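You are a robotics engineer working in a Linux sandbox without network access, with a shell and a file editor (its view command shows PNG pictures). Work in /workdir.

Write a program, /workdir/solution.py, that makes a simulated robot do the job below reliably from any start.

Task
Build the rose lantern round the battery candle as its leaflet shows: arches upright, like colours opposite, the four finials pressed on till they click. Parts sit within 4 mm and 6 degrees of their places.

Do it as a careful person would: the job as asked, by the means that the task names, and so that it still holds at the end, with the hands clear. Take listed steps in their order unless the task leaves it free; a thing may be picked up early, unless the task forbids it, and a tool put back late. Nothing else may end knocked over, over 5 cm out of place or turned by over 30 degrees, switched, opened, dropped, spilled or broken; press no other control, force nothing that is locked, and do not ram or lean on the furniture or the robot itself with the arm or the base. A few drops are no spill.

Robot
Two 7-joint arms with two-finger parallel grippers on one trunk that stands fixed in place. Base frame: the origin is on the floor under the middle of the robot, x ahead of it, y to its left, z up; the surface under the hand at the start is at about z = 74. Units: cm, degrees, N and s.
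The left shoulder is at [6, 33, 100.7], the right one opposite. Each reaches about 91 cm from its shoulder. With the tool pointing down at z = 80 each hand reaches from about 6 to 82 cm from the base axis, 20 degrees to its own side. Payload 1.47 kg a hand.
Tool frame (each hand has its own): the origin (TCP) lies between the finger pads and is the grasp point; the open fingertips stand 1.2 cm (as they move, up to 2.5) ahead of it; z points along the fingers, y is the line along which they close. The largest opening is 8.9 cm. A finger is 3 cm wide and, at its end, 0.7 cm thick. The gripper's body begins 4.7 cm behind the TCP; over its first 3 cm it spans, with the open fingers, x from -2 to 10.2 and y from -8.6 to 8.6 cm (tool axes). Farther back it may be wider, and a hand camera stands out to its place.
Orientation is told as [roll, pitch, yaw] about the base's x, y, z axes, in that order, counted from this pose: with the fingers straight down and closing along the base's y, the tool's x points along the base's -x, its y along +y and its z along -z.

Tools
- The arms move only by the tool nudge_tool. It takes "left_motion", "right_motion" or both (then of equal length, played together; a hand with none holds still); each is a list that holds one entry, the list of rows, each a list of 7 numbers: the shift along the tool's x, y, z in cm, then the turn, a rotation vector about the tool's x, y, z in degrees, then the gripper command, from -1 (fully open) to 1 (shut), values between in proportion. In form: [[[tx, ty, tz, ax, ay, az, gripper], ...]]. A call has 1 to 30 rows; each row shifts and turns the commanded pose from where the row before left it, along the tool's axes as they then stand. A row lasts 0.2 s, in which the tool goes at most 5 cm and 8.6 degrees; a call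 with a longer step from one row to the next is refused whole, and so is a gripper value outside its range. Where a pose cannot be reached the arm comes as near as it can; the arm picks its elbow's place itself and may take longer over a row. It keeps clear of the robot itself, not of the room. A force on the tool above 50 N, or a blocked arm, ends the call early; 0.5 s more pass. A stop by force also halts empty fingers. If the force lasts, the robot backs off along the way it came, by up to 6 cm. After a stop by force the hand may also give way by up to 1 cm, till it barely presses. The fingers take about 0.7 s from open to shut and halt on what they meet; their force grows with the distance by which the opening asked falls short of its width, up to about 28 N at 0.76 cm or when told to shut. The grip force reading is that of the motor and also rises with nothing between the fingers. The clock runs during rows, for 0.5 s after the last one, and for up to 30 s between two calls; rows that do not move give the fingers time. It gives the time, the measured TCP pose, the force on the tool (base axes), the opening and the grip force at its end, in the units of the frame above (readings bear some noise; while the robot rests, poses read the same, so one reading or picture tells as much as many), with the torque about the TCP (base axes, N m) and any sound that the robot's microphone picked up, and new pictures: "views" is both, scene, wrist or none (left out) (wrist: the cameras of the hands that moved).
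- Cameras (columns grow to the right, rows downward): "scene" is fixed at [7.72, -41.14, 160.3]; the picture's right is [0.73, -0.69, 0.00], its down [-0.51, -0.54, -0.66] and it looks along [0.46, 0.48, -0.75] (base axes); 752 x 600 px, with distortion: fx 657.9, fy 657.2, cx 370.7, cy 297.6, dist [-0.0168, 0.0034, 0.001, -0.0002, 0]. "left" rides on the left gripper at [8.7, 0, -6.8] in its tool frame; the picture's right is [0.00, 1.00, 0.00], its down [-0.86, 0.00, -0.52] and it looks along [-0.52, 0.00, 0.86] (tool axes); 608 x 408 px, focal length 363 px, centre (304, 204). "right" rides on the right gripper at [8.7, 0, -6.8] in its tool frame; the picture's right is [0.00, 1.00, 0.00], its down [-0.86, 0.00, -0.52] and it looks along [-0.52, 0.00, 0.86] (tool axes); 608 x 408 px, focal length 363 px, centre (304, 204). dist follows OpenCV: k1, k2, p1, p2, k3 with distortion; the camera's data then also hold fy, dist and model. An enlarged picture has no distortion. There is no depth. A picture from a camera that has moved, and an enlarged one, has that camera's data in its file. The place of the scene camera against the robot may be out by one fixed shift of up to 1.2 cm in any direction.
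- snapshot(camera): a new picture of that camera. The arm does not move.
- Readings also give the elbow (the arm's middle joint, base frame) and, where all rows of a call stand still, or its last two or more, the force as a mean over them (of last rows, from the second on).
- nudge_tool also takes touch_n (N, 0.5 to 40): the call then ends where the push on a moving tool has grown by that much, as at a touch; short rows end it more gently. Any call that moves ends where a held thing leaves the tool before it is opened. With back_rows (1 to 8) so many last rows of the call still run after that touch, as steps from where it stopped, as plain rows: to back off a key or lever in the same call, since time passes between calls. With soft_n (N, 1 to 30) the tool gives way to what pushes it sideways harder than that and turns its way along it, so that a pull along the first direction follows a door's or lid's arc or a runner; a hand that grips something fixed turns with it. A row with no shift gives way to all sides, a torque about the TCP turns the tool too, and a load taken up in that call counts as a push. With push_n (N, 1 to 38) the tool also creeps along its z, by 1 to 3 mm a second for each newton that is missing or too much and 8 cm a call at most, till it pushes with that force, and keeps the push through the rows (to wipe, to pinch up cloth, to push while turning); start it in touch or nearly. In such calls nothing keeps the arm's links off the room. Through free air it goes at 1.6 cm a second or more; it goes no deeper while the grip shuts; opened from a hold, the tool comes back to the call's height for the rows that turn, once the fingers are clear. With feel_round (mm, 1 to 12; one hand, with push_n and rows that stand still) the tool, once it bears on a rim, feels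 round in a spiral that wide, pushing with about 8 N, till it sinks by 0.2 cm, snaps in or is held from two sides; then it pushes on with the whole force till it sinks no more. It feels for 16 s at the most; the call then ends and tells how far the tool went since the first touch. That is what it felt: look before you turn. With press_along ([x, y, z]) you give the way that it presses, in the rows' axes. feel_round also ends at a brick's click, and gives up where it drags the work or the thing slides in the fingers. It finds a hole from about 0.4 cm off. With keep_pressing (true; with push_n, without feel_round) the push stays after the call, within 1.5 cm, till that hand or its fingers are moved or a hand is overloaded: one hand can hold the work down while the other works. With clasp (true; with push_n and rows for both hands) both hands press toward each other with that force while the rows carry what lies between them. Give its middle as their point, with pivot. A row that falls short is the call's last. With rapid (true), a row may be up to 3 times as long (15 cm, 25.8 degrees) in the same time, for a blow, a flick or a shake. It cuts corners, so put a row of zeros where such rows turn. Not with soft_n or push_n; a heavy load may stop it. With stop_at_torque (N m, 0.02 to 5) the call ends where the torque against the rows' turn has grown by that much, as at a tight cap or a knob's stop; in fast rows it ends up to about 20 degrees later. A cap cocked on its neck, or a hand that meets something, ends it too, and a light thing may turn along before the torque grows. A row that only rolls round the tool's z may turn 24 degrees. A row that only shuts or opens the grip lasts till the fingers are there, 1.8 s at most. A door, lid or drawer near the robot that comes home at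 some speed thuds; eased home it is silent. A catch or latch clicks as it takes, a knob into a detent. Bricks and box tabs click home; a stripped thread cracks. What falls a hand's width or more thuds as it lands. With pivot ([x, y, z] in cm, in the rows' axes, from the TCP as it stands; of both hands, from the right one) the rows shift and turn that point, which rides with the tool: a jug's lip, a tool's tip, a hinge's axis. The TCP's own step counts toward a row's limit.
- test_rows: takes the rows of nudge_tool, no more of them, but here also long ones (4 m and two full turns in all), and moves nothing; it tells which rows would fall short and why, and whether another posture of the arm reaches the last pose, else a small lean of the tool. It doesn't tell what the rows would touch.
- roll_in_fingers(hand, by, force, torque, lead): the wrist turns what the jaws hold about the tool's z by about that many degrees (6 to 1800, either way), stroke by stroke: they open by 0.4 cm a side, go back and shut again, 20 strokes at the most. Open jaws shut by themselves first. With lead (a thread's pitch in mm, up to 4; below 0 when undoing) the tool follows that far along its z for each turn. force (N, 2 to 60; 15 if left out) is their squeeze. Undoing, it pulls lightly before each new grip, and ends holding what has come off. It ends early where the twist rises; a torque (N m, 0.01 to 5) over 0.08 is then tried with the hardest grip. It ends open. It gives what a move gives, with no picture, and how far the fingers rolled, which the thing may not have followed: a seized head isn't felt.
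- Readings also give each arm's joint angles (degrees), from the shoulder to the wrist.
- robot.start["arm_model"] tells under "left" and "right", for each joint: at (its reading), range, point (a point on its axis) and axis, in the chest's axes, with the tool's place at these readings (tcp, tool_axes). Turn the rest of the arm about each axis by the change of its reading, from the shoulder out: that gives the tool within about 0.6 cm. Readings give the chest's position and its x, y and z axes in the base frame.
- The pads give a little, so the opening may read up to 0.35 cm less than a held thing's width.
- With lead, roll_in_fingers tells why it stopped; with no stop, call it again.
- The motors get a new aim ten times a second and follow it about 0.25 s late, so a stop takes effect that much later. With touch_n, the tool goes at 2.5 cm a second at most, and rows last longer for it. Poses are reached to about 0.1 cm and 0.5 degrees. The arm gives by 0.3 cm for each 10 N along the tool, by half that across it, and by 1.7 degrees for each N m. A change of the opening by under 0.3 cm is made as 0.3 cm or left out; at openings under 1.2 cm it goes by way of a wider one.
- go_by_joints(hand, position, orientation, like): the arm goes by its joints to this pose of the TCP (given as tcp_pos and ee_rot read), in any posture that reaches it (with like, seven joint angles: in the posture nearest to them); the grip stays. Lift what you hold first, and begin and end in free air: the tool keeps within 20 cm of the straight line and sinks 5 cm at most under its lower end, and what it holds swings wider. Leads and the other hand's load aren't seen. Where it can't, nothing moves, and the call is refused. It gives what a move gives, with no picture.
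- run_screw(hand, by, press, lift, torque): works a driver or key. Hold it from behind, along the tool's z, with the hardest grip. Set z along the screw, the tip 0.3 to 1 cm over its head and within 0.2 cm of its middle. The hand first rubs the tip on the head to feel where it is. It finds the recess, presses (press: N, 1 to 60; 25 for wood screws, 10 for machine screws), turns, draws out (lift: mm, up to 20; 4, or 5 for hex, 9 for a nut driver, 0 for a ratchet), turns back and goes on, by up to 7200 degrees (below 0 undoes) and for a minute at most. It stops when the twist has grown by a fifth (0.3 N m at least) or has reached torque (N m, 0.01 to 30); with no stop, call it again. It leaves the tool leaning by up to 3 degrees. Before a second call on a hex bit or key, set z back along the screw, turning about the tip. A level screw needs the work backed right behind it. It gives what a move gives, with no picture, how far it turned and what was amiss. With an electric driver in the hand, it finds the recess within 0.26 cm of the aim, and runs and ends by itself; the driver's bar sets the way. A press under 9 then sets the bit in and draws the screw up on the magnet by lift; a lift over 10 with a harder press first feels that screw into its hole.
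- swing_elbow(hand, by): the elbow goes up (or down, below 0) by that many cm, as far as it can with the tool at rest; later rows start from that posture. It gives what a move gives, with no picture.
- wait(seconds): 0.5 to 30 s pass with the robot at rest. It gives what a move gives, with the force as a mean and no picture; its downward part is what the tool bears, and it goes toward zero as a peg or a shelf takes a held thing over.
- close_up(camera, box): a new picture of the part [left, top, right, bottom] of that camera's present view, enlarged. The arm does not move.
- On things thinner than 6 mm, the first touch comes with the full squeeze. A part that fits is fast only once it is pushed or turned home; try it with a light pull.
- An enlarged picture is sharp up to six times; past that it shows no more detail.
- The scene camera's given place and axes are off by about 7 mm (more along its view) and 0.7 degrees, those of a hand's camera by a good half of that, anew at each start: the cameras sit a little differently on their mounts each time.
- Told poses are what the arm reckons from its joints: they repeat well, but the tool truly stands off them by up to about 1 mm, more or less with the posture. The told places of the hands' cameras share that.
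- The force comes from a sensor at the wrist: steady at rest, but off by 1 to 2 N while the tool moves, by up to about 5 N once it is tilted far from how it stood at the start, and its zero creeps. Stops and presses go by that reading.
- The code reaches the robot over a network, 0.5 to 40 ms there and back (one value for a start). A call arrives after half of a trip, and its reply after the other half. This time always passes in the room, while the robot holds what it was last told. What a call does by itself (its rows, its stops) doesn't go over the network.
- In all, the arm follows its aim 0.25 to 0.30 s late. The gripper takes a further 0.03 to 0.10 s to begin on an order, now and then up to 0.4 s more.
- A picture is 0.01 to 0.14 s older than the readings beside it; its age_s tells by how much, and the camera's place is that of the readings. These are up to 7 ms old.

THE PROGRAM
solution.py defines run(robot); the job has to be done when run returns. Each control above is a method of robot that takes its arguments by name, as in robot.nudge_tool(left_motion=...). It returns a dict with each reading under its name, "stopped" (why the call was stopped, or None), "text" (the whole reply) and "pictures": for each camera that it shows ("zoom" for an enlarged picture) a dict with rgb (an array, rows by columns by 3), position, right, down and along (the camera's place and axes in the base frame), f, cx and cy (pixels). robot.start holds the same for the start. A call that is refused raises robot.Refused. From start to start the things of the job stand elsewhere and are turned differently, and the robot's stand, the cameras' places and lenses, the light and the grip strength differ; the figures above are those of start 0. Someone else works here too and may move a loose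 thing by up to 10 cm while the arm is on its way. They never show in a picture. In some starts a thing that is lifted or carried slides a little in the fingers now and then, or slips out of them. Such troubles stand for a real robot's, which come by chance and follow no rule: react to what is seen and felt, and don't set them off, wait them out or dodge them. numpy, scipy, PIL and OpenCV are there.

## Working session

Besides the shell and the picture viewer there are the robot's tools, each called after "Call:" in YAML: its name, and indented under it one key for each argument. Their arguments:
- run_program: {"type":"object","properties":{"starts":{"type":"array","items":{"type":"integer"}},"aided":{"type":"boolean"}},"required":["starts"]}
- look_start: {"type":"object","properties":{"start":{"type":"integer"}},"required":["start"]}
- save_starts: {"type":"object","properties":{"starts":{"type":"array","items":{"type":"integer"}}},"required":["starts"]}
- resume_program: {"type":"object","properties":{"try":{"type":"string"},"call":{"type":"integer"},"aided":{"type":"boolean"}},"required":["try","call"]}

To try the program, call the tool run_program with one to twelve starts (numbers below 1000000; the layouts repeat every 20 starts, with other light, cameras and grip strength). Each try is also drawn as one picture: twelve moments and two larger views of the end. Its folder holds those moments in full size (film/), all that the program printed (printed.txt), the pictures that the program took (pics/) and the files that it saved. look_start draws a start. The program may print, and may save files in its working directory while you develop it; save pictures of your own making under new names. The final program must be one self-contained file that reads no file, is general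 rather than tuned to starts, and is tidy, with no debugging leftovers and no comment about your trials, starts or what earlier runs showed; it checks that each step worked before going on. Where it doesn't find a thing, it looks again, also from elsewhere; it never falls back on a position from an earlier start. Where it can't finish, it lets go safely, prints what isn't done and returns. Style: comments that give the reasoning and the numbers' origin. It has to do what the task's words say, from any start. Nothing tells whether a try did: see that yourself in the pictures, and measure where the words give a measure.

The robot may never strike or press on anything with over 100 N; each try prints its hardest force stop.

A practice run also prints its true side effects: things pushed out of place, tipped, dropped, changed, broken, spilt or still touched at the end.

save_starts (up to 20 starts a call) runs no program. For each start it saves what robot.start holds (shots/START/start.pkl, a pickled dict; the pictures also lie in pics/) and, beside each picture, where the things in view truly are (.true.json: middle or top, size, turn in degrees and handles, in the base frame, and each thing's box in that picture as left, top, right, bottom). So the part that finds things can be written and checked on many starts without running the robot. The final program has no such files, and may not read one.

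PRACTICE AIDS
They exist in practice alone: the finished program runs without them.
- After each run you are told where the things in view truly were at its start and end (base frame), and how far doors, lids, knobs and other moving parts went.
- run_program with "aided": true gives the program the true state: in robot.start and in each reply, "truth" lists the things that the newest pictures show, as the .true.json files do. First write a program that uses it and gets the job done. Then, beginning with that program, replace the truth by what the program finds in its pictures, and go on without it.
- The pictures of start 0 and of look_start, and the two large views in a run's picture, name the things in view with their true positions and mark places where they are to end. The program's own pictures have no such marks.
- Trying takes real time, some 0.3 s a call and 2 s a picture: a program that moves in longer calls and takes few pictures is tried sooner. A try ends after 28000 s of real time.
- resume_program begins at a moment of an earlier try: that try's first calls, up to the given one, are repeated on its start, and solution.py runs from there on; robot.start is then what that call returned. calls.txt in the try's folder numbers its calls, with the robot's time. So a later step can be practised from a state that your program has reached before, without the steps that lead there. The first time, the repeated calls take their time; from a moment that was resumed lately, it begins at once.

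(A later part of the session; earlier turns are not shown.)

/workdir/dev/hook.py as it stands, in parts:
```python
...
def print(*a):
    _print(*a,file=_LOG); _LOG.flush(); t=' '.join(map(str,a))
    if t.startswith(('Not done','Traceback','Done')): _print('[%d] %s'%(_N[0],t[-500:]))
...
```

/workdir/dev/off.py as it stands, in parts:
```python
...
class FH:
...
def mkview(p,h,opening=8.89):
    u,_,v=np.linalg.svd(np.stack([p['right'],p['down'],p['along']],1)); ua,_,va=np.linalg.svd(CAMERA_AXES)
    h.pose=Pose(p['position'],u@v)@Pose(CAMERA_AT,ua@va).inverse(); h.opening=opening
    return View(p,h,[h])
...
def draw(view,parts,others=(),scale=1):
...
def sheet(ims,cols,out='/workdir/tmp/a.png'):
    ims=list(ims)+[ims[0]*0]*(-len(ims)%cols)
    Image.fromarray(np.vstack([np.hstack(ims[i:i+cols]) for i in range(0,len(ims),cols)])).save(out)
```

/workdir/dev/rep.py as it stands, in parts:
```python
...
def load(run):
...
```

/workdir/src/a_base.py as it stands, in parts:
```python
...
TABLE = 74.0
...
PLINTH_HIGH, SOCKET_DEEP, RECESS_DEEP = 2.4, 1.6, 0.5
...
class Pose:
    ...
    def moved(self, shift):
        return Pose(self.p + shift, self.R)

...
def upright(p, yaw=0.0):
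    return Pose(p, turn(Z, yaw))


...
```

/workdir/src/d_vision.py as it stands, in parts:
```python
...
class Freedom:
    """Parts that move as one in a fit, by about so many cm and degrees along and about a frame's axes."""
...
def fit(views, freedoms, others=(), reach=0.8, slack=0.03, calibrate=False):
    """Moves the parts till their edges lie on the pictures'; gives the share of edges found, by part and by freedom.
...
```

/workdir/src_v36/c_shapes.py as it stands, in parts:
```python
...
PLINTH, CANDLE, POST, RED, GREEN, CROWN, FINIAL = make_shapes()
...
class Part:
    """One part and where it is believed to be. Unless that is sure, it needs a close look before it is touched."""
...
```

```bash
cd /workdir; cat dev/hook.py; cat dev/pics.py; cat dev/rep.py; cat dev/stray.py
```

```text
# ======== DEV ONLY ========
import pickle as _pk, traceback as _tb, base64 as _b64, zlib as _zl, time as _time
import sys
_N=[0]; _SUM=[]; _LOG=open('log.txt','w'); _print=print
def print(*a):
    _print(*a,file=_LOG); _LOG.flush(); t=' '.join(map(str,a))
    if t.startswith(('Not done','Traceback','Done')): _print('[%d] %s'%(_N[0],t[-500:]))
class _Rec:
    def __init__(s,r):
        s._r=r; s.start=dict(r.start); s.Refused=r.Refused
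        if _STATE: s.start['arm_model']=_STATE['arm_model']; _N[0]=_STATE['call']
    def __getattr__(s,n):
        def f(**kw):
            _N[0]+=1
            try: o=getattr(s._r,n)(**kw)
            except s._r.Refused as e:
                print('   [%d] REFUSED'%_N[0],n,e); raise
            if o.get('truth'): _TRUTH[0]=o['truth']
            if n=='test_rows' and 'every row' not in o['text']: print('   [%d] test:'%_N[0],o['text'][:400].split('(',1)[-1][:90].replace('\n',' | '))
            extra={a:b for a,b in o.items() if not a.startswith(('left_','right_','chest','time_s','text','pictures','truth','stopped','every row','left joints','right joints'))}
            if n not in('test_rows','snapshot','close_up') and (o['stopped'] or extra): print("   [%d]"%_N[0],n,(o["stopped"] or "").replace("the force on the tool changed by as much as was asked; the commanded pose now lies on the row's line, as far along as the tool got","TOUCH"),extra or "")
            return o
        return f
def trace(hand,goal):
    print('   [%d] at'%_N[0],(hand.pose.p-goal.p).round(2),'rot',np.degrees(to_rotvec(hand.pose.R@goal.R.T)).round(1),'F',hand.reading('ft_force'),'w',hand.opening)
_vi=View.__init__
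def _vinit(s,*a):
    _vi(s,*a); s.n=_N[0]
View.__init__=_vinit
_fit=fit; _FITS=[]
def _pp(p): return (p.p.copy(),p.R.copy())
def fit(views,freedoms,others=(),**kw):
    parts=[p for f in freedoms for p in f.parts]; before={p:p.pose for p in parts}
    rec=dict(n=_N[0],kw=kw,views=[dict(n=v.n,side=v.hand.side,mount=v.hand.mount.copy(),balance=v.hand.balance,slack=v.slack.copy(),hands=[(_pp(p),h) for p,h in v.hands]) for v in views],
        free=[dict(parts=[(p.name,_pp(p.pose)) for p in f.parts],frame=_pp(f.frame),sigma=f.sigma) for f in freedoms],others=[(p.name,_pp(p.pose)) for p in others if p not in parts])
    out=_fit(views,freedoms,others,**kw)
    if not _QUIET[0] or kw.get('calibrate'):
        _FITS.append(rec)
        print('   [%d] fit'%_N[0],' | '.join('%s %s %s %s'%(f.parts[0].name,'/'.join('%d'%(100*out[p]) for p in f.parts),f.moved[:3].round(2),np.degrees(f.moved[3:]).round(1)) for f in freedoms))
    return out
_QUIET=[0]
def _wrap(cls,name,quiet=False,before=None,after=None):
    f=getattr(cls,name)
    def g(s,*a,**k):
        if before: before(s,*a)
        _QUIET[0]+=quiet
        try: r=f(s,*a,**k)
        except Trouble as e:
            if not hasattr(e,'said'): e.said=1; print('   [%d] trouble in %s: %s'%(_N[0],name,e))
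            raise
        finally: _QUIET[0]-=quiet
        if after: after(s,r,*a)
        return r
    setattr(cls,name,g)
def _ps(p): return '%s%s(%.1f,%.1f,%.1f|%s)'%(p.name.split()[0],'' if p.sure else '?',*p.middle,'%d'%p.pose.yaw if lean(p.pose)<4 else 'L%d h%d'%(lean(p.pose),heading(p.pose.R[:,2])))
def _save(s,*a):
    st=dict(call=_N[0],chest={k:s.robot.start[k] for k in('chest position','chest axes')},arm_model=s.robot.start['arm_model'],hands=[dict(aim=_pp(h.aim),asked=h.asked,mount=h.mount,balance=h.balance) for h in s.hands],scenery=[(_pp(p),h) for p,h in s.scenery],floors=[(_pp(p),h) for p,h in s.floors],rails=[(_pp(p),h) for p,h in s.rails],
      bare=(s.bare*255).astype(np.uint8),plinth=_pp(s.plinth.pose),rack_at=s.rack_at,loose=[(p.name,_pp(p.pose)) for p in s.loose],sure=[p.sure for p in s.loose],mounted=[(p.name,_pp(p.pose),_pp(t)) for p,t in s.mounted.items()])
    if not any(h.load for h in s.hands): _STATES[_N[0]]=_b64.b64encode(_zl.compress(_pk.dumps(st)))
    print('== [%d] t=%s add %s'%(_N[0],s.reply.get('time_s'),NAMES[a[0]]))
_STATES={}
def _restore(s):
    st=_STATE; by={v:k for k,v in NAMES.items()}
    for h,d in zip(s.hands,st['hands']): h.aim=Pose(*d['aim']); h.asked=d['asked']; h.mount=d['mount']; h.balance=d['balance']; h.calibrated=True
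    s.scenery=[(Pose(*p),h) for p,h in st['scenery']]; s.floors=[(Pose(*p),h) for p,h in st['floors']]; s.rails=[(Pose(*p),h) for p,h in st['rails']]; s.bare=st['bare']/np.float32(255)
    s.plinth=Part(PLINTH,Pose(*st['plinth'])); s.rack_at=st['rack_at']; s.loose=[Part(by[n],Pose(*p),u) for (n,p),u in zip(st['loose'],st.get('sure',[n!='finial' for n,_ in st['loose']]))]
    s.mounted={Part(by[n],Pose(*p)):Pose(*t) for n,p,t in st['mounted']}
_wrap(Cell,'find_loose',True)
_wrap(Builder,'survey',after=lambda s,r,*a:print('   [%d] found'%_N[0],_ps(s.plinth),' '.join(_ps(p) for p in s.loose)))
_wrap(Cell,'find_plinth',True)
_wrap(Cell,'calibrate',True,after=lambda s,r,h:print('   mount',h.side,h.mount[:3].round(2),np.degrees(h.mount[3:]).round(2),s.plinth.pose.p.round(2)))
_wrap(Builder,'add',before=_save)
_wrap(Handler,'pick',before=lambda s,h,p,pose,g:print('   pick',h.side,_ps(p),'tool yaw %d tilt %d'%((pose@g.pose).yaw,np.degrees(np.arcsin((pose@g.pose).R[2,0]))),[k+str(G[p.shape].index(g)) for k,G in (('S',STANDING_GRIPS),('R',RAISING_GRIPS),('C',CARRYING_GRIPS)) if g in G[p.shape]][0]))
_wrap(Handler,'mount'); _wrap(Handler,'set_down'); _wrap(Builder,'fetch')
_wrap(Handler,'count_in',before=lambda s,p,seat:print('   mounted',p.name,((s.plinth.pose@seat).inverse()@p.pose).p.round(2),'lean %.1f'%lean(p.pose)))
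_wrap(Handler,'drag',before=lambda s,p,w:print('   [%d] DRAG'%_N[0],_ps(p),w.round(1))); _wrap(Handler,'push',before=lambda s,p,w:print('   [%d] PUSH'%_N[0],_ps(p),w[0].round(1))); _wrap(Handler,'poise',after=lambda s,r,*a:print('   poised',r[0].side,r[1].p.round(1),'yaw %d tilt %d'%(r[1].yaw,np.degrees(np.arcsin(r[1].R[2,0]))),r[2].round(1))); _wrap(Handler,'press_top',before=lambda s,p:print('   [%d] PRESSTOP'%_N[0],_ps(p)))
_TRUTH=[[]]
def _true(p):
    T=[t for t in _TRUTH[0] if all(w in t['name'] for w in p.name.split()) and 'centre' in t and 'rack' not in t['name']]
    if not T: return ''
    t=min(T,key=lambda t:np.linalg.norm(t['centre']-p.middle)); return 'true err %s tilt %s'%((p.middle-t['centre']).round(2),t.get('tilt'))
_wrap(Handler,'examine',after=lambda s,r,p:print('   [%d] examined'%_N[0],_ps(p),_true(p)))
_STRAYS=[]
_fs=Cell.find_stray
def _find_stray(s,views,shape,near=None,guesses=()):
    _STRAYS.append(dict(n=_N[0],shape=NAMES[shape],near=near,guesses=[_pp(g) for g in guesses],truth=_TRUTH[0],plinth=_pp(s.plinth.pose),mounted=[(p.name,_pp(t)) for p,t in s.mounted.items()],loose=[(p.name,_pp(p.pose)) for p in s.loose],scenery=[(_pp(p),h) for p,h in s.scenery],floors=[(_pp(p),h) for p,h in s.floors],
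        views=[dict(n=v.n,side=v.hand.side,mount=v.hand.mount.copy(),balance=v.hand.balance,slack=v.slack.copy(),hands=[(_pp(p),h) for p,h in v.hands]) for v in views]))
    _QUIET[0]+=1; _MER.clear()
    try: r=_fs(s,views,shape,near,guesses)
    finally: _QUIET[0]-=1
    print('   [%d] stray'%_N[0],NAMES[shape],r and _ps(r),' '.join('%d+%d'%(100*a,100*b) for a,b in _MER),r and _true(r) or ''); return r
Cell.find_stray=_find_stray
_MER=[]; _ver=Cell.verified; _mer=Evidence.merit
def _verified(s,*a): r=_ver(s,*a); _MER.append([r,None]); return r
def _merit(s,p):
    r=_mer(s,p)
    if _MER and _MER[-1][1] is None: _MER[-1][1]=r
    return r
Cell.verified=_verified; Evidence.merit=_merit
def _post(h,r,g,*a):
    q=np.degrees(h.arm.solve([g])[0][0]); d=h.reading('joint angles')
    if np.abs(q-d).max()>25: print('   [%d] posture'%_N[0],h.side,g.p.round(),d.round(),'plan',q.round())
_wrap(Hand,'travel',after=_post)
_FAILS=[]
_trv=Hand.travel
def _travel(h,goal):
    try: return _trv(h,goal)
    except Dropped: raise
    except Trouble as e:
        print('   noway',h.side,h.aim.p.round(1),'->',goal.p.round(1),'yaw %d tilt %d'%(goal.yaw,np.degrees(np.arcsin(goal.R[2,0]))),h.reading('joint angles').round(),np.degrees(h.arm.solve([goal])[0][0]).round())
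        _FAILS.append(dict(n=_N[0],side=h.side,aim=_pp(h.aim),goal=_pp(goal),reply={k:v for k,v in h.cell.reply.items() if k!='pictures'},boxes=[(_pp(p),b) for p,b in h.cell.obstacles()],balls=h.balls(),start={k:v for k,v in h.robot.start.items() if k!='pictures'}))
        raise
Hand.travel=_travel
_STATE=None
#STATE
_prep=Builder.survey
if _STATE: Builder.survey=lambda s,r: _prep(s,r) if r else _restore(s)
_run=run
def run(robot):
    np.set_printoptions(suppress=True,linewidth=200)
    t0=_time.process_time()
    try: _run(_Rec(robot))
    except Exception: print(_tb.format_exc())
    finally:
        print('cpu %.0f s'%(_time.process_time()-t0))
        with open('rec.pkl','wb') as f: _pk.dump(dict(fits=_FITS,states=_STATES,fails=_FAILS,strays=_STRAYS),f)
"""pics.py RUN from to [cols]: the program's pictures of these calls -> tmp/a.png"""
from rep import *
rec=load(sys.argv[1]); a,b=int(sys.argv[2]),int(sys.argv[3])
ims=[]
for n in sorted(rec['files']):
    if a<=n<=b:
        im=np.array(Image.open(rec['files'][n]).convert('RGB')); im=cv2.resize(im,(608,408)); cv2.putText(im,str(n),(5,20),0,.7,(255,0,0),2); ims.append(im)
sheet(ims,int(sys.argv[4]) if len(sys.argv)>4 else min(3,len(ims)))
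"""rep.py RUN n [n...]: replays recorded fits with the present code and draws them -> tmp/a.png"""
from off import *
import pickle
BY={v:k for k,v in NAMES.items()}
def load(run):
    run=sorted(glob.glob('/workdir/runs/%s*'%run))[0]
    rec=pickle.load(open(run+'/rec.pkl','rb'))
    calls=[l.split() for l in open(run+'/calls.txt') if l[0].isdigit()]
    ns=[int(c[0]) for c in calls if c[3] in('snapshot','close_up')]
    import re
    for k in [int(re.search(r'\[(\d+)\]',l)[1]) for l in open(run+'/log.txt') if 'REFUSED' in l]: ns=[n+(n>=k) for n in ns]
    files=sorted(f for f in glob.glob(run+'/pics/*.png') if not f.split('/')[-1].startswith('000_'))
    files.sort(key=lambda f:int(f.split('/')[-1].split('_')[0]))
    rec['files']=dict(zip(ns[::-1],files[::-1])); return rec
def setup(rec,r):
    hands={}; views=[]
    for v in r['views']:
        h=hands.setdefault(v['side'],FH(v['side'])); h.mount=v['mount'].copy(); h.balance=v['balance']
        w=mkview(pic(rec['files'][v['n']]),h); w.hands=[(Pose(*p),s) for p,s in v['hands']]; w.slack=v['slack'].copy(); views.append(w)
    fr=[]
    for f in r['free']:
        F=Freedom([Part(BY[n],Pose(*p)) for n,p in f['parts']],[1,1,1],[1,1,1],Pose(*f['frame'])); F.sigma=f['sigma'].copy(); fr.append(F)
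    return views,fr,[Part(BY[n],Pose(*p)) for n,p in r['others']]
def replay(rec,r,scale=1,say=True):
    views,fr,others=setup(rec,r); out=fit(views,fr,others,**r['kw'])
    if say: print('[%d]'%r['n'],' | '.join('%s %s %s %s'%(f.parts[0].name,'/'.join('%d'%(100*out[p]) for p in f.parts),f.moved[:3].round(2),np.degrees(f.moved[3:]).round(1)) for f in fr))
    return [draw(v,[p for p in out if isinstance(p,Part)],others,scale) for v in views]
if __name__=='__main__':
    np.set_printoptions(suppress=True)
    rec=load(sys.argv[1]); a=sys.argv[2:]; scale=1
    if a and a[0].startswith('x'): scale=float(a.pop(0)[1:])
    ims=[im for r in rec['fits'] if str(r['n']) in a or not a for im in replay(rec,r,scale)]
    h,w=np.max([i.shape[:2] for i in ims],0); ims=[np.pad(i,((0,h-i.shape[0]),(0,w-i.shape[1]),(0,0))) for i in ims]
    sheet(ims,min(len(ims),2 if len(ims)<5 or scale>1 else 3))
"""stray.py RUNPREFIX [n...]: replays recorded searches for strays with the present code -> tmp/a.png"""
from rep import *
import time
exec(open('/workdir/src/f_cell.py').read())
def mk(rec,r):
    hands={}; views=[]
    for v in r['views']:
        h=hands.setdefault(v['side'],FH(v['side'])); h.mount=v['mount'].copy(); h.balance=v['balance']
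        w=mkview(pic(rec['files'][v['n']]),h); w.hands=[(Pose(*p),s) for p,s in v['hands']]; w.slack=v['slack'].copy(); views.append(w)
    if r['near'] is None: keep_to_table(views)
    c=Cell.__new__(Cell); c.plinth=Part(PLINTH,Pose(*r['plinth'])); c.mounted={Part(BY[n],c.plinth.pose@Pose(*t)):Pose(*t) for n,t in r['mounted']}
    c.loose=[Part(BY[n],Pose(*p)) for n,p in r['loose']]; c.scenery=[(Pose(*p),h) for p,h in r['scenery']]; c.floors=[(Pose(*p),h) for p,h in r.get('floors',[])]; c.rails=[]
    return c,views
_MER=[]; _ver=Cell.verified; _mer=Evidence.merit
def _verified(s,*a): r=_ver(s,*a); _MER.append([r,None]); return r
def _merit(s,p):
    r=_mer(s,p)
    if _MER and _MER[-1][1] is None: _MER[-1][1]=r
    return r
Cell.verified=_verified; Evidence.merit=_merit
def tru(r,p):
    T=[t for t in r['truth'] if all(w in t['name'] for w in p.name.split()) and 'centre' in t and 'rack' not in t['name']]
    if not T: return ''
    t=min(T,key=lambda t:np.linalg.norm(t['centre']-p.middle)); return 'err %s tilt %s'%((p.middle-t['centre']).round(2),t.get('tilt'))
if __name__=='__main__':
    np.set_printoptions(suppress=True); ims=[]
    for run in sorted(glob.glob('/workdir/runs/%s*'%sys.argv[1])):
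        run=run.split('/')[-1]; rec=load(run)
        for r in rec['strays']:
            if sys.argv[2:] and str(r['n']) not in sys.argv[2:]: continue
            c,views=mk(rec,r); _MER.clear(); t=time.time()
            p=c.find_stray(views,BY[r['shape']],r['near'],[Pose(*g) for g in r['guesses']])
            print(run,r['n'],r['shape'],'wide' if r['near'] is None else 'close',p and '%s L%d h%d %s'%(p.middle.round(1),lean(p.pose),heading(p.pose.R[:,2]),tru(r,p)),' '.join('%d+%d'%(100*a,100*(b or 0)) for a,b in _MER),'%.0fs'%(time.time()-t),flush=True)
            if sys.argv[2:]: ims+=[cv2.resize(draw(v,[p] if p else [],c.parts()),(608,408)) for v in views]
    if ims: sheet(ims,3)
```

```bash
cd /workdir/dev; python pics.py 038_start109 1 39 4; cp ../tmp/a.png ../tmp/b.png 2>/dev/null || cp tmp/a.png ../tmp/b.png; cat off.py; cat ../src/d_vision.py | sed -n 1,260p
```

```text
import sys; sys.path.insert(0,'/workdir/dev')
from data import *
exec(''.join(open('/workdir/src/'+f).read() for f in ('a_base.py','c_shapes.py','d_vision.py')))
class FH:
    def __init__(s,side): s.side=side; s.mount=np.zeros(6); s.balance=np.ones(3); s.opening=8.89; s.pose=None
def mkview(p,h,opening=8.89):
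    u,_,v=np.linalg.svd(np.stack([p['right'],p['down'],p['along']],1)); ua,_,va=np.linalg.svd(CAMERA_AXES)
    h.pose=Pose(p['position'],u@v)@Pose(CAMERA_AT,ua@va).inverse(); h.opening=opening
    return View(p,h,[h])
def sviews(k):
    S=survey(k); out=[]
    g=np.stack(np.meshgrid(np.arange(32,45.),np.arange(-30,30.),[74.]),-1).reshape(-1,3)
    for s in S:
        h=FH(s); vs=[mkview(p,h) for p in S[s]]
        h.balance=np.array([135,150,150])/np.median(np.vstack([sample(v.rgb,v.pixels(g[v.shows(g)])[None])[0] for v in vs if v.shows(g).any()]),0)
        out+=vs
    return out
def draw(view,parts,others=(),scale=1):
    im=np.clip(view.rgb*1.25,0,255).astype(np.uint8); im=cv2.resize(im,None,fx=scale,fy=scale,interpolation=cv2.INTER_CUBIC)
    boxes=[b for p in {*parts,*others} for b in p.boxes(True)]
    for p in parts:
        e=Edges(view,p,Freedom([p],[1]*3,[1]*3),boxes,.1)
        if not e.count: continue
        off,m=e.nearest(); ok=(np.abs(off)<.6+.035*e.scale)&(m>.3)
        for uv,o in zip(e.at,ok): cv2.circle(im,tuple(np.rint(((uv+.5)*scale-.5)*16).astype(int)),16,(0,255,0) if o else (255,0,255),-1,cv2.LINE_AA,4)
    return im
def sheet(ims,cols,out='/workdir/tmp/a.png'):
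    ims=list(ims)+[ims[0]*0]*(-len(ims)%cols)
    Image.fromarray(np.vstack([np.hstack(ims[i:i+cols]) for i in range(0,len(ims),cols)])).save(out)


# ---------------------------------------------------------------- seeing

def first_hit(eye, points, boxes):
    """Where the way from the eye (0) to each point (1) first meets a box. Boxes shrink a hair to show their faces."""
    result = np.full(len(points), np.inf)
    for pose, half in boxes:
        start, way = (eye - pose.p) @ pose.R, (points - eye) @ pose.R + 1e-9
        a, b = (0.02 - half - start) / way, (half - 0.02 - start) / way
        enter, leave = np.minimum(a, b).max(1), np.maximum(a, b).min(1)
        result = np.where((enter < leave) & (leave > 0), np.minimum(result, enter), result)
    return result


def hidden(eye, points, boxes):
    return first_hit(eye, points, boxes) < 1


class View:
    """A picture of a hand's camera."""

    def __init__(self, picture, hand, hands):
        u, _, v = np.linalg.svd(np.stack([picture["right"], picture["down"], picture["along"]], 1))
        self.told, self.hand = Pose(picture["position"], u @ v), hand
        self.f, self.centre = picture["f"], np.array([picture["cx"], picture["cy"]]) - 0.5
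        self.rgb = picture["rgb"].astype(np.float32)
        self.size = np.array(self.rgb.shape[1::-1])
        self.slack = np.zeros(6)    # what the arm stands off its reading in this posture
        self.hands = [(h.pose @ box, half) for h in hands for box, half in hand_boxes(h.opening, h is not hand)]
        self.masks = {}

    @property
    def camera(self):
        off = self.hand.mount + self.slack
        return self.told @ Pose(off[:3], from_rotvec(off[3:]))

    def pixels(self, points):
        seen = self.camera.inverse().at(points)
        return self.centre + self.f * seen[..., :2] / np.maximum(seen[..., 2:], 0.1)

    def on_level(self, pixels, z):
        """Where the rays of these pixels meet that height."""
        camera, flat = self.camera, (np.asarray(pixels) - self.centre) / self.f
        rays = np.concatenate([flat, np.ones_like(flat[..., :1])], -1) @ camera.R.T
        return camera.p + rays * (z - camera.p[2]) / np.minimum(rays[..., 2:], -0.01)

    def shows(self, points, boxes=()):
        uv = self.pixels(points)
        return (uv > 3).all(1) & (uv < self.size - 4).all(1) & ~hidden(self.camera.p, points, [*self.hands, *boxes])

    def mask(self, colour):
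        """1 where the picture has that colour. Bounds lie midway between the kit's measured hues and saturations."""
        if not self.masks:
            balanced = cv2.GaussianBlur(self.rgb, (0, 0), 0.8) * self.hand.balance.astype(np.float32)
            hue, sat, value = cv2.split(cv2.cvtColor(balanced, cv2.COLOR_RGB2HSV))
            r, g, b = cv2.split(balanced / np.maximum(value, 1)[..., None])
            hue = wrap(hue)
            grid = np.stack(np.meshgrid(*(np.arange(2, n, 4) for n in self.size)), -1)
            free = ~hidden(self.camera.p, self.on_level(grid, TABLE).reshape(-1, 3), self.hands)
            free = cv2.erode(free.reshape(grid.shape[:2]).astype(np.uint8), np.ones((3, 3)))
            self.masks = {name: mask.astype(np.float32) for name, mask in dict(
                free=cv2.resize(free, tuple(self.size), interpolation=cv2.INTER_NEAREST),
                teal=(r - b < -0.05) & (g - b > -0.07) & (sat < 0.22) & (value > 85),
                dark=(value < 102) & (sat < 0.25),
                pale=(value > 112) & (sat < 0.24) & (r - b > -0.06) & (np.abs(r - g - 0.027) < 0.083),
                wax=(value > 55) & (sat < 0.26) & (r - b > -0.01) & (r - g < 0.16),    # pale, but also in shade
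                white=(value > 115) & (sat < 0.24) & (r - b > -0.03) & (r - g < 0.11),
                cream=(value > 100) & (sat < 0.26) & (r - b > 0.04) & (r - g < 0.11),
                pink=(np.abs(hue + 12) < 18) & (sat > 0.13) & (sat < 0.42) & (value > 70),
                wood=(np.abs(hue - 35) < 12) & (sat > 0.22) & (sat < 0.62) & (value > 40),
                gold=(np.abs(hue - 43) < 9) & (sat > 0.47) & (value > 45),
                brass=(np.abs(hue - 42) < 16) & (sat > 0.12) & (value > 30),    # gold, but also in glare and shade
                red=(np.abs(hue + 9) < 14) & (sat > 0.45),
                green=(np.abs(hue - 150) < 22) & (sat > 0.27) & (value < 130)).items()}
        return self.masks[colour]


def sample(image, pixels):
    return cv2.remap(image, pixels.astype(np.float32), None, cv2.INTER_LINEAR)


class Freedom:
    """Parts that move as one in a fit, by about so many cm and degrees along and about a frame's axes."""

    def __init__(self, parts, shift, swing, frame=None):
        self.parts, self.frame = parts, frame or parts[0].pose
        self.sigma = np.r_[shift, np.radians(swing)]
        self.moved = np.zeros(6)

    def move(self, by):
        frame = self.frame @ Pose(by[:3], from_rotvec(by[3:]))
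        for part in self.parts:
            part.pose = frame @ self.frame.inverse() @ part.pose
        self.frame, self.moved = frame, self.moved + by


def any_way(part, play):
    """Freedom for all of a part's corners to move by about so many cm."""
    half = np.ptp(part.shape.corners(), axis=0) / 2
    swing = np.degrees(play / np.maximum(np.roll(half, 1), np.roll(half, 2)))
    swing[2] *= 0.01 if part.shape in ROUND else 1
    return Freedom([part], [play] * 3, swing, Pose(part.middle, part.pose.R))


class Edges:
    """A part's edges in one view: the contrast along short lines across them, and how poses would shift them."""
    STEPS = np.arange(-24, 25)
    SPAN = 18    # steps that make up the reach

    def __init__(self, view, part, freedom, boxes, reach):
        camera, frame = view.camera, freedom.frame
        edges = part.shape.edges(part.pose.inverse().at(camera.p))
        points, ways = part.pose.at(edges[:, :3]), edges[:, 3:] @ part.pose.R.T
        racked = part.shape in RACKED and lean(part.pose) < LEANING    # then its foot may be hidden in a slot
        shown = view.shows(points, boxes) & (points[:, 2] > racked * (TABLE + RACK_TOP)) \
            & (np.abs((unit(points - camera.p) * ways).sum(1)) < 0.99)
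        points, ways, self.part, self.count = points[shown], ways[shown], part, shown.sum()
        if not self.count:
            return
        self.at, seen = view.pixels(points), camera.inverse().at(points)
        along = unit(view.pixels(points + 0.01 * ways) - self.at)
        self.across = along[:, ::-1] * [1, -1]
        self.scale = view.f / np.median(seen[:, 2])    # pixels per cm
        self.step = max(reach * self.scale, 2.2) / self.SPAN
        lines = self.at[:, None] + self.step * self.STEPS[:, None] * self.across[:, None]
        image = cv2.GaussianBlur(view.rgb, (0, 0), max(0.6 * self.step, 0.4))
        profile = np.mean([sample(image, lines + k * max(self.step, 1) * along[:, None]) for k in range(-2, 3)], 0)
        width = max(0.6 / self.step, 1.0)
        slope = ndimage.gaussian_filter1d(profile, width, axis=1, order=1, mode="nearest")
        self.contrast = np.linalg.norm(slope, axis=2) * width * 2.5    # about the height of a sharp step
        # An edge counts only with the part's colour beside it, and a faint one nearly as much as a strong one.
        own = ndimage.maximum_filter1d(sample(view.mask(part.shape.colour), lines + 0), 2 * int(3 * width) + 1)
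        self.merit = (0.25 + 0.75 * own) * self.contrast / (self.contrast + 10)
        self.merit *= ((lines > 1) & (lines < view.size - 2)).all(2)
        pull = np.c_[self.across, -(self.across * seen[:, :2]).sum(1) / seen[:, 2]] * view.f / seen[:, 2:]
        self.by_camera = -np.c_[pull, np.cross(seen, pull)]
        pull = pull @ camera.R.T @ frame.R
        self.by_part = np.c_[pull, np.cross(frame.inverse().at(points), pull)]

    def score(self, moves, of_camera):
        shifts = moves @ (self.by_camera if of_camera else self.by_part).T
        k = np.clip(np.rint(shifts / self.step), self.STEPS[0], self.STEPS[-1]).astype(int)
        return self.merit[np.arange(self.count), k - self.STEPS[0]].sum(1)

    def nearest(self):
        """How many pixels each edge lies off the model, and that edge's merit."""
        c, rows = self.contrast, np.arange(self.count)
        peaks = self.merit[:, 1:-1] * (c[:, 1:-1] >= c[:, :-2]) * (c[:, 1:-1] > c[:, 2:])
        k = (peaks * np.exp(-(self.STEPS[1:-1] / self.SPAN) ** 2)).argmax(1) + 1
        a, b, d = c[rows, k - 1], c[rows, k], c[rows, k + 1]
        fine = np.clip(0.5 * (a - d) / np.minimum(a - 2 * b + d, -1e-6), -1, 1)
        return (self.STEPS[k] + fine) * self.step, peaks[rows, k - 1]


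def search(edges, so_far, sigma, breadth, of_camera=False):
    """The small move that lays the most of these edges on the pictures': random tries, ever closer round the best."""
    chance, best, spread = np.random.default_rng(0), np.zeros(6), sigma * breadth
    for _ in range(5 if edges else 0):
        moves = np.vstack([best, best + spread * chance.standard_normal((700, 6))])
        merit = sum(e.score(moves, of_camera) for e in edges) / sum(e.count for e in edges)
        best = moves[(merit - 0.004 * (((so_far + moves) / sigma) ** 2).sum(1)).argmax()]
        spread = spread * 0.55
    return best


def fit(views, freedoms, others=(), reach=0.8, slack=0.03, calibrate=False):
    """Moves the parts till their edges lie on the pictures'; gives the share of edges found, by part and by freedom.

    In the right pose a part shows 0.7 to 0.95 of its edges, while chance alone gives up to about 0.45: the callers'
    bounds lie between. A search within the reach (cm) finds the right edges, then robust least squares settles on them.
    slack is how far each camera may stand off its reading; with calibrate its mount is fitted too.
    """
    parts = [part for freedom in freedoms for part in freedom.parts]
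    slack = np.outer(np.broadcast_to(slack, len(views)), [1, 1, 1, 1 / 35, 1 / 35, 1 / 35])    # 35 cm: a usual lever

    def measure(chosen, within, seen=views):
        boxes = [box for part in {*parts, *others} for box in part.boxes(solid=True)]
        found = [(i, j, Edges(view, part, freedom, boxes, within)) for i, view in enumerate(seen)
                 for j, freedom in enumerate(chosen) for part in freedom.parts]
        return [entry for entry in found if entry[2].count]

    # A view with much slack is first laid onto what the others show.
    firm = [view for view, play in zip(views, slack) if play[0] < 0.1]
    for seen, within in [(firm, reach)] * (len(firm) < len(views)) + [(views, reach), (views, reach / 2.5)]:
        for freedom in freedoms:
            edges = [entry[2] for entry in measure([freedom], within, seen)]
            freedom.move(search(edges, freedom.moved, freedom.sigma, within / reach))
        for view, play in zip(views, slack):
            if view not in firm:
                edges = [entry[2] for entry in measure(freedoms, within, [view])]
                view.slack += search(edges, view.slack, play, within / reach, of_camera=True)

    mount = [0.4] * 3 + [0.008] * 3 if calibrate else [1e-6] * 6    # the mount's stated error
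    sigma = np.concatenate([*(freedom.sigma for freedom in freedoms), *slack, mount])
    for within in (0.3, 0.2, 0.12, 0.07) if calibrate else (0.14, 0.08, 0.06):
        entries = measure(freedoms, within)
        if not entries:
            return dict.fromkeys((*parts, *freedoms), 0.0)
        rows = []
        for i, j, e in entries:
            J = np.zeros((e.count, len(sigma) // 6, 6))
            J[:, j], J[:, len(freedoms) + i], J[:, -1] = e.by_part, e.by_camera, e.by_camera
            off, merit = e.nearest()
            merit = merit * min(np.sqrt(40 / e.count), 1)    # the points of one part err together
            rows.append(np.c_[J.reshape(e.count, -1), off, merit, np.full(e.count, e.step * e.SPAN)])
        rows = np.vstack(rows)
        J, (off, merit, span) = rows[:, :-3], rows[:, -3:].T
        so_far = np.concatenate([*(f.moved for f in freedoms), *(v.slack for v in views),
                                 views[0].hand.mount * calibrate])
        change = np.zeros(len(sigma))
        for tolerance in (0.8, 0.5, 0.35, 0.25):
            weight = (merit / (0.2 * span) / (1 + ((off - J @ change) / (tolerance * span)) ** 2)) ** 2 / 2
            change = np.linalg.solve(J.T @ (J * weight[:, None]) + np.diag(sigma ** -2.0),
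                                     J.T @ (weight * off) - so_far / sigma ** 2)
        change = change.reshape(-1, 6)
        for freedom, by in zip(freedoms, change):
            freedom.move(by)
        for view, by in zip(views, change[len(freedoms):]):
            view.slack += by
        views[0].hand.mount += change[-1]

    tally = {key: np.array([0.0, 4.0]) for key in (*parts, *freedoms)}    # what hardly shows gets a low share
    for _, j, e in measure(freedoms, 0.1):    # found: within 0.35 mm, plus the pixels' own grain
        off, merit = e.nearest()
        for key in (e.part, freedoms[j]):
            tally[key] += ((np.abs(off) < 0.6 + 0.035 * e.scale) & (merit > 0.3)).sum(), e.count
    return {key: found / count for key, (found, count) in tally.items()}


# ---------------------------------------------------------------- finding

CELL = 0.25    # the maps' grain
UNSEEN = [(Pose([60, 0, TABLE]), np.array([42, 120, 17.0])),    # what may stand on the table,
          (Pose([95, 0, TABLE]), np.array([15, 120, 28.0]))]    # and along its back
GROUND = np.stack(np.meshgrid(np.arange(20, 96, CELL), np.arange(-62, 52, CELL), [0.0], indexing="ij"), -1)[:, :, 0]


def map_index(points):
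    """Column and row in a map."""
    return (points - GROUND[0, 0])[..., 1::-1] / CELL


def level_map(views, colour, heights):
    """For each spot over the table, the share of the looks at these heights that show the colour."""
    hits, looks = 0, 1e-3
    for view, z in itertools.product(views, heights):
        uv = view.pixels(GROUND + z * Z)
        hits = hits + sample(view.mask(colour) * view.mask("free"), uv)
        looks = looks + sample(view.mask("free"), uv)
    return (hits / looks).astype(np.float32)


def mean_at(level, offsets):
    """The map's mean over these offsets from each spot."""
    k = np.rint(np.asarray(offsets)[:, :2] / CELL).astype(int)
    half = np.abs(k).max()
    kernel = np.zeros((2 * half + 1,) * 2, np.float32)
    np.add.at(kernel, tuple((k + half).T), 1 / len(k))
    return cv2.filter2D(level, -1, kernel, borderType=cv2.BORDER_CONSTANT)
```

View /workdir/tmp/b.png

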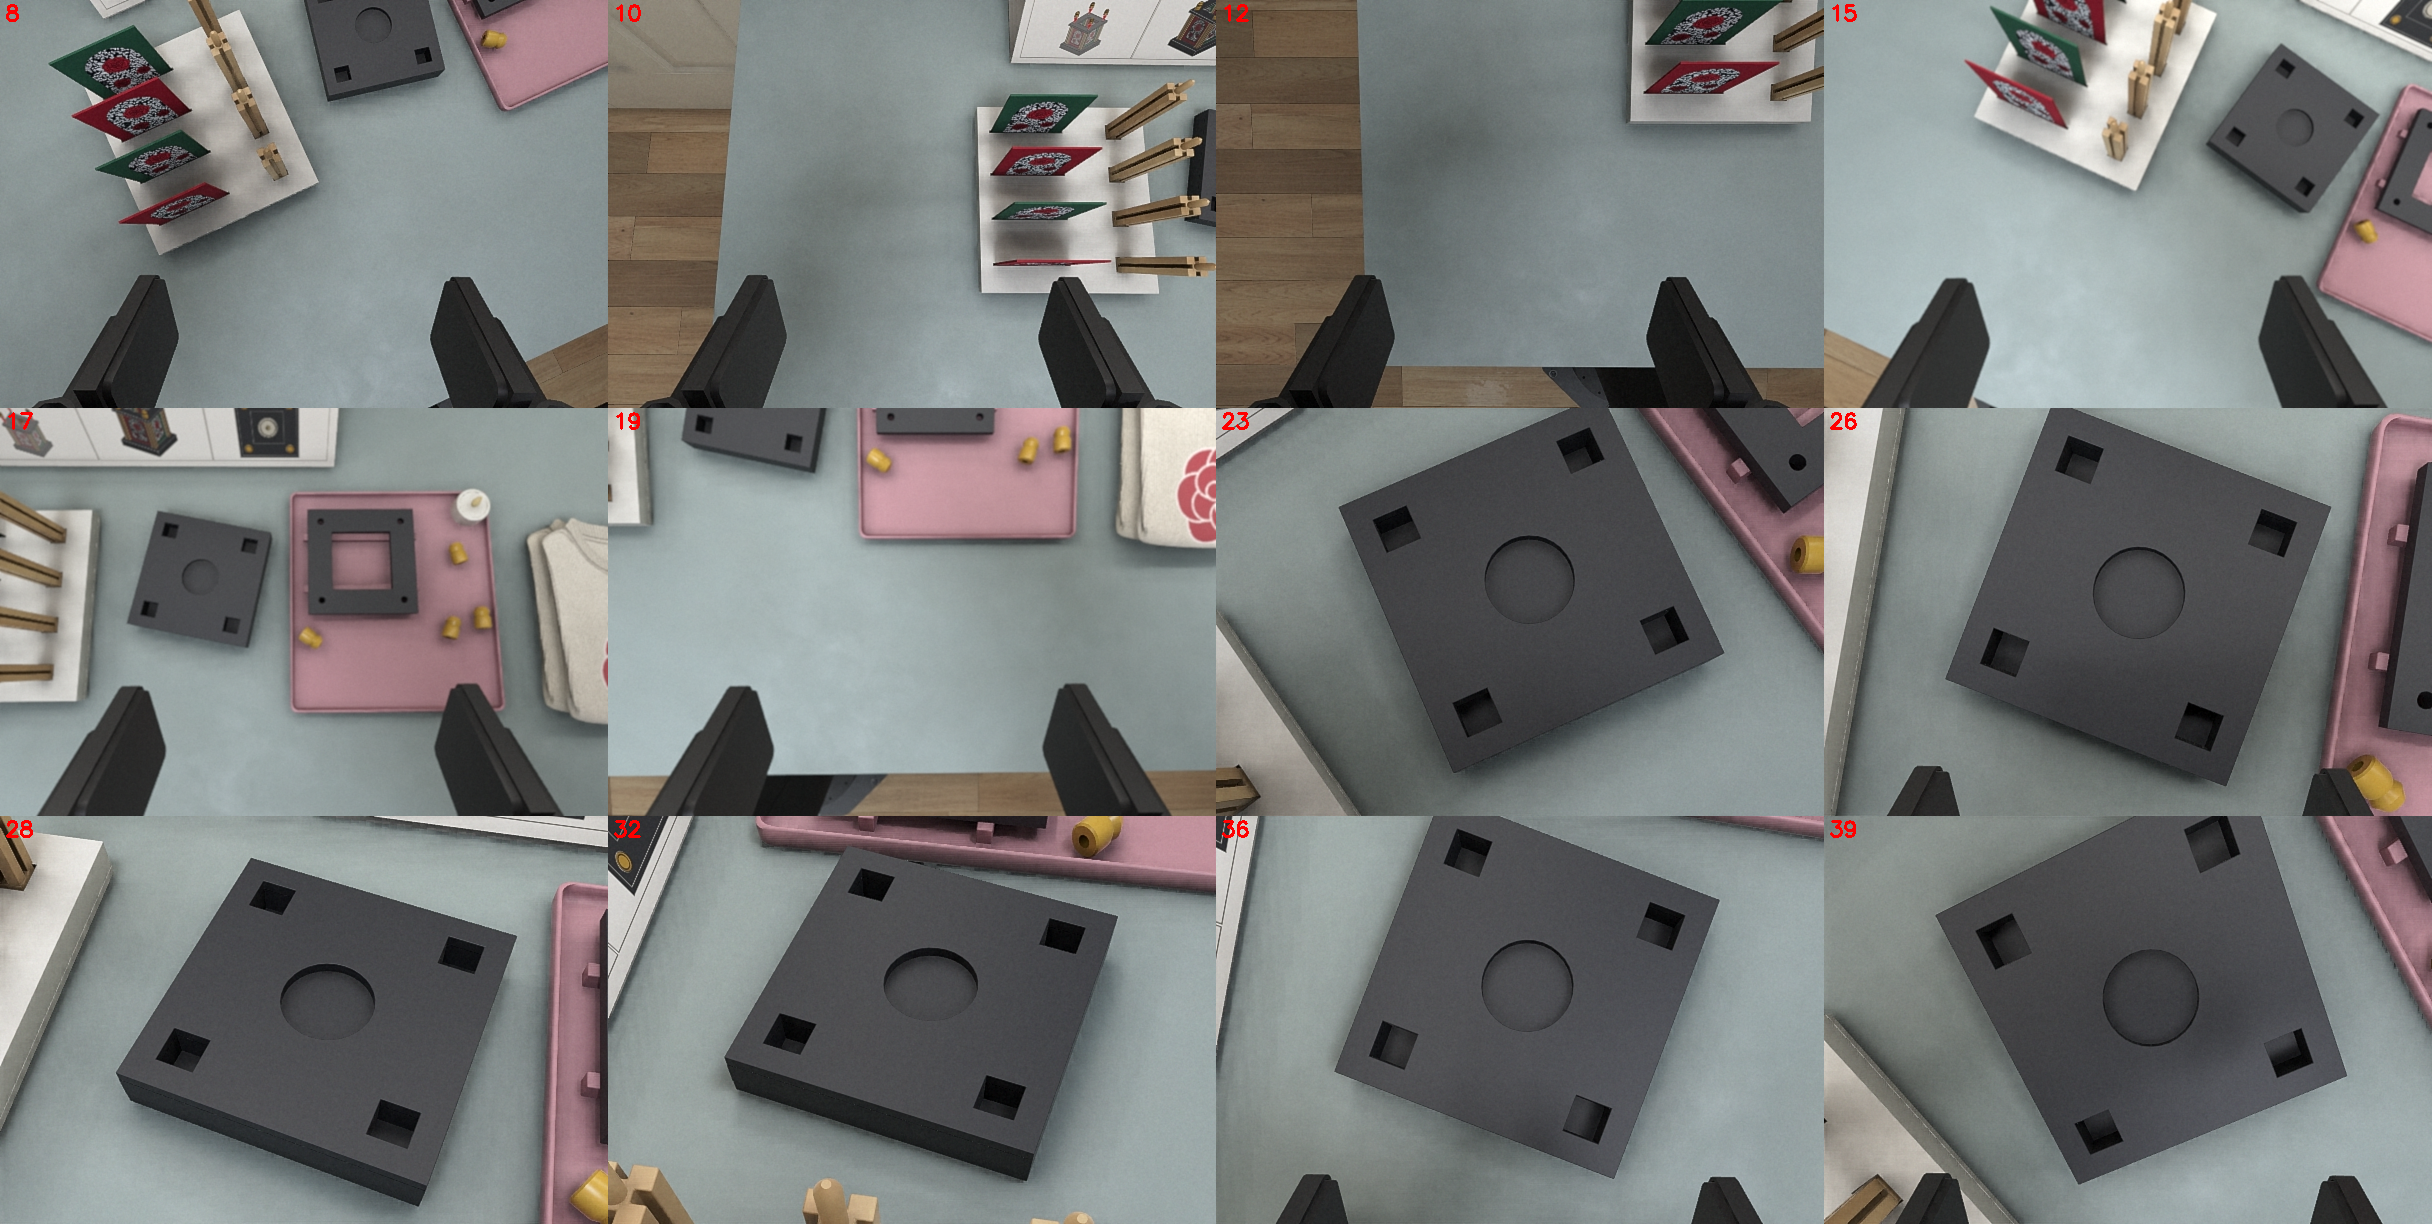

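```bash
cd /workdir; grep -h " mount " runs/03[78]_*/log.txt | awk '{$1="";print}' | cut -c1-80 | head -60; grep " mount " runs/038_start109/log.txt; grep -l "trouble in calibrate" runs/*/log.txt
cat > dev/cal.py <<'E'
from rep import *
np.set_printoptions(suppress=True)
rec=load(sys.argv[1]); ns=[int(a) for a in sys.argv[5:]]
h=FH('left'); h.balance=np.array(rec['fits'][0]['views'][0]['balance'])
P=upright(np.array([float(sys.argv[2]),float(sys.argv[3]),TABLE+PLINTH_HIGH]),float(sys.argv[4]))
ims=[]
for n in ns:
    v=mkview(pic(rec['files'][n]),h); part=Part(PLINTH,P)
    f=Freedom([part],[0.6,0.6,0.2],[0.4,0.4,2]); s=fit([v],[f],[],reach=1.5)[part]
    print(n,round(s,2),f.moved[:3].round(2),np.degrees(f.moved[3:]).round(1)); ims.append(cv2.resize(draw(v,[part]),(608,408)))
sheet(ims,3)
E
cd dev; python cal.py 038_start109 70.2 -14 78 23 26 28 32 36 39
```

```text
 left [ 0.4 0.35 -0.01] [-0.14 0.26 0.35] [50.51 -0.96 76.4 ]
 right [-0.05 -0.15 -0.09] [-0.29 -0.26 -0.15] [50.64 -0.98 76.4 ]
 left [ 0.33 -0.44 0.36] [0.08 0.14 0.15] [56.14 -1.52 76.4 ]
 right [-0.17 -0.12 0.03] [ 0.08 0.22 -0.18] [56.04 -1.56 76.4 ]
 left [-0.05 -0.06 0.27] [ 0.39 -0.04 -0.22] [51.14 -7.85 76.4 ]
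 right [-0.31 0.27 0.14] [ 0.02 -0.37 -0.13] [51.14 -7.76 76.4 ]
 left [ 0.02 -0.05 0.32] [-0.05 0.05 -0.13] [51.15 -2.69 76.4 ]
 right [0.17 0.11 0.5 ] [-0.2 -0.12 -0.18] [51.2 -2.83 76.4 ]
 left [-0.14 -0.13 -0.15] [-0.27 0.18 0.16] [64.49 6.71 76.4 ]
 right [0.65 0. 0.07] [ 0.58 -0.02 0.09] [64.55 6.74 76.4 ]
 left [-0.06 0. -0.35] [0.08 0.33 0.24] [56.04 1.59 76.4 ]
 right [ 0.43 -0.08 0.08] [0.15 0.05 0.18] [56.07 1.48 76.4 ]
 left [-0.22 -0.01 0.05] [0.28 0.31 0.14] [60.73 2.99 76.4 ]
 right [0.03 0.21 0.43] [ 0.37 -0.52 0.15] [60.79 2.88 76.39]
 left [-0.1 -0.63 0.21] [-0.12 0.01 -0.16] [55.78 4.72 76.4 ]
 right [0.18 0.17 0.16] [0.26 0.13 0.15] [55.78 4.72 76.39]
 left [0.01 0.09 0.15] [-0.24 0.23 0.11] [62.13 1.66 76.4 ]
 right [-0.06 -0.25 0.3 ] [-0.07 0.2 -0.15] [62.16 1.71 76.39]
 left [-0.04 -0.29 0.83] [ 0.03 -0.21 -0.07] [54.98 -2.03 76.4 ]
 right [ 0.37 -0.2 -0.34] [ 0.44 -0.3 -0.08] [54.91 -2.11 76.4 ]
 left [-0.23 0.17 0.21] [-0.15 -0.19 -0.21] [64.85 1.99 76.4 ]
 right [-0.27 -0.02 0.32] [-0.17 0.1 0. ] [64.83 1.92 76.4 ]
 left [-0.03 0.12 -1. ] [-0.14 0.01 0.16] [62.26 -1.28 76.4 ]
 right [ 0.36 0.19 -0.18] [0.02 0.11 0.05] [62.28 -1.21 76.4 ]
 left [-0.54 -0.13 0.15] [0.29 0.13 0.1 ] [57.54 -3.49 76.4 ]
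 right [-0.06 0.31 0.29] [-0.11 -0.5 -0.12] [57.48 -3.38 76.4 ]
 left [-0.07 0. -0.39] [ 0.11 -0.11 -0.09] [66.88 2.24 76.4 ]
 right [ 0.05 0.03 -0.03] [-0.05 0.03 0.2 ] [66.99 2.25 76.4 ]
 left [-0.07 -0.17 -1.12] [ 0.08 0.02 -0.23] [ 70.09 -13.99 76.4 ]
 right [ 0.08 -0.06 -0.2 ] [-0.33 0.35 0.16] [ 70.18 -13.97 76.4 ]
 left [-0.38 0.12 -0.65] [ 0.47 -0.1 -0. ] [62.83 -2.11 76.4 ]
 right [ 0.46 0.08 -0.57] [0.2 0.28 0.12] [62.77 -2.21 76.4 ]
 left [ 0.51 0.14 -0.52] [ 0.34 0.09 -0.04] [ 63.91 -11.87 76.4 ]
 right [0.35 0.14 0.1 ] [ 0.16 -0.08 0.12] [ 63.98 -11.84 76.4 ]
 left [-0.52 -0.17 0.47] [ 0.02 0.17 -0. ] [61.35 2.22 76.4 ]
 right [-0.05 -0.05 -0.4 ] [-0.19 -0.05 0.18] [61.41 2.23 76.4 ]
 left [ 0.1 -0.15 -0.47] [-0.35 -0.16 -0.1 ] [60.24 7.46 76.4 ]
 right [0.19 0.55 0.05] [ 0.03 0.12 -0.07] [60.24 7.48 76.4 ]
 left [ 0.08 0.03 -0.89] [-0.01 -0.47 0.03] [63.73 7.61 76.4 ]
 right [-0.06 -0.1 0.33] [ 0.2 0.5 -0.15] [63.59 7.56 76.4 ]
 left [-0.21 -0.18 0.73] [0.04 0.16 0.18] [50.54 -1.09 76.4 ]
 right [-0.06 -0.1 0.38] [-0.37 0.39 0.23] [50.45 -0.99 76.4 ]
 left [-0.04 -0.12 0.51] [ 0.1 -0.16 -0.34] [62.2 1.57 76.4 ]
 right [ 0.31 0.43 -0.78] [ 0.39 -0.23 -0.56] [62.19 1.47 76.4 ]
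 left [-0.25 0.49 -0.34] [-0.18 0.06 0.09] [54.96 -2.05 76.4 ]
 right [ 0.11 0.17 -0.29] [0.09 0.46 0.17] [54.9 -2.06 76.4 ]
 left [-0.19 0.04 -0.15] [-0.02 -0.07 0.07] [61.44 2.21 76.4 ]
 right [-0.23 0.2 -0.15] [-0.11 0.1 -0.36] [61.43 2.06 76.4 ]
   mount left [-0.07 -0.17 -1.12] [ 0.08  0.02 -0.23] [ 70.09 -13.99  76.4 ]
   mount right [ 0.08 -0.06 -0.2 ] [-0.33  0.35  0.16] [ 70.18 -13.97  76.4 ]
runs/038_start109/log.txt
23 0.46 [ 0.29  0.69 -0.35] [ 0.1 -0.1  0.1]
26 0.49 [-0.4   0.58 -0.4 ] [0.1 0.  0. ]
28 0.93 [ 0.   -0.17 -1.07] [ 0.2 -0.   0.1]
32 0.84 [-0.17  0.19 -0.92] [-0.  -0.5  0.1]
36 0.98 [ 0.12  0.24 -1.1 ] [ 0.  -0.1  0. ]
39 0.42 [ 0.36  0.26 -0.25] [-0.  0.  0.]
```

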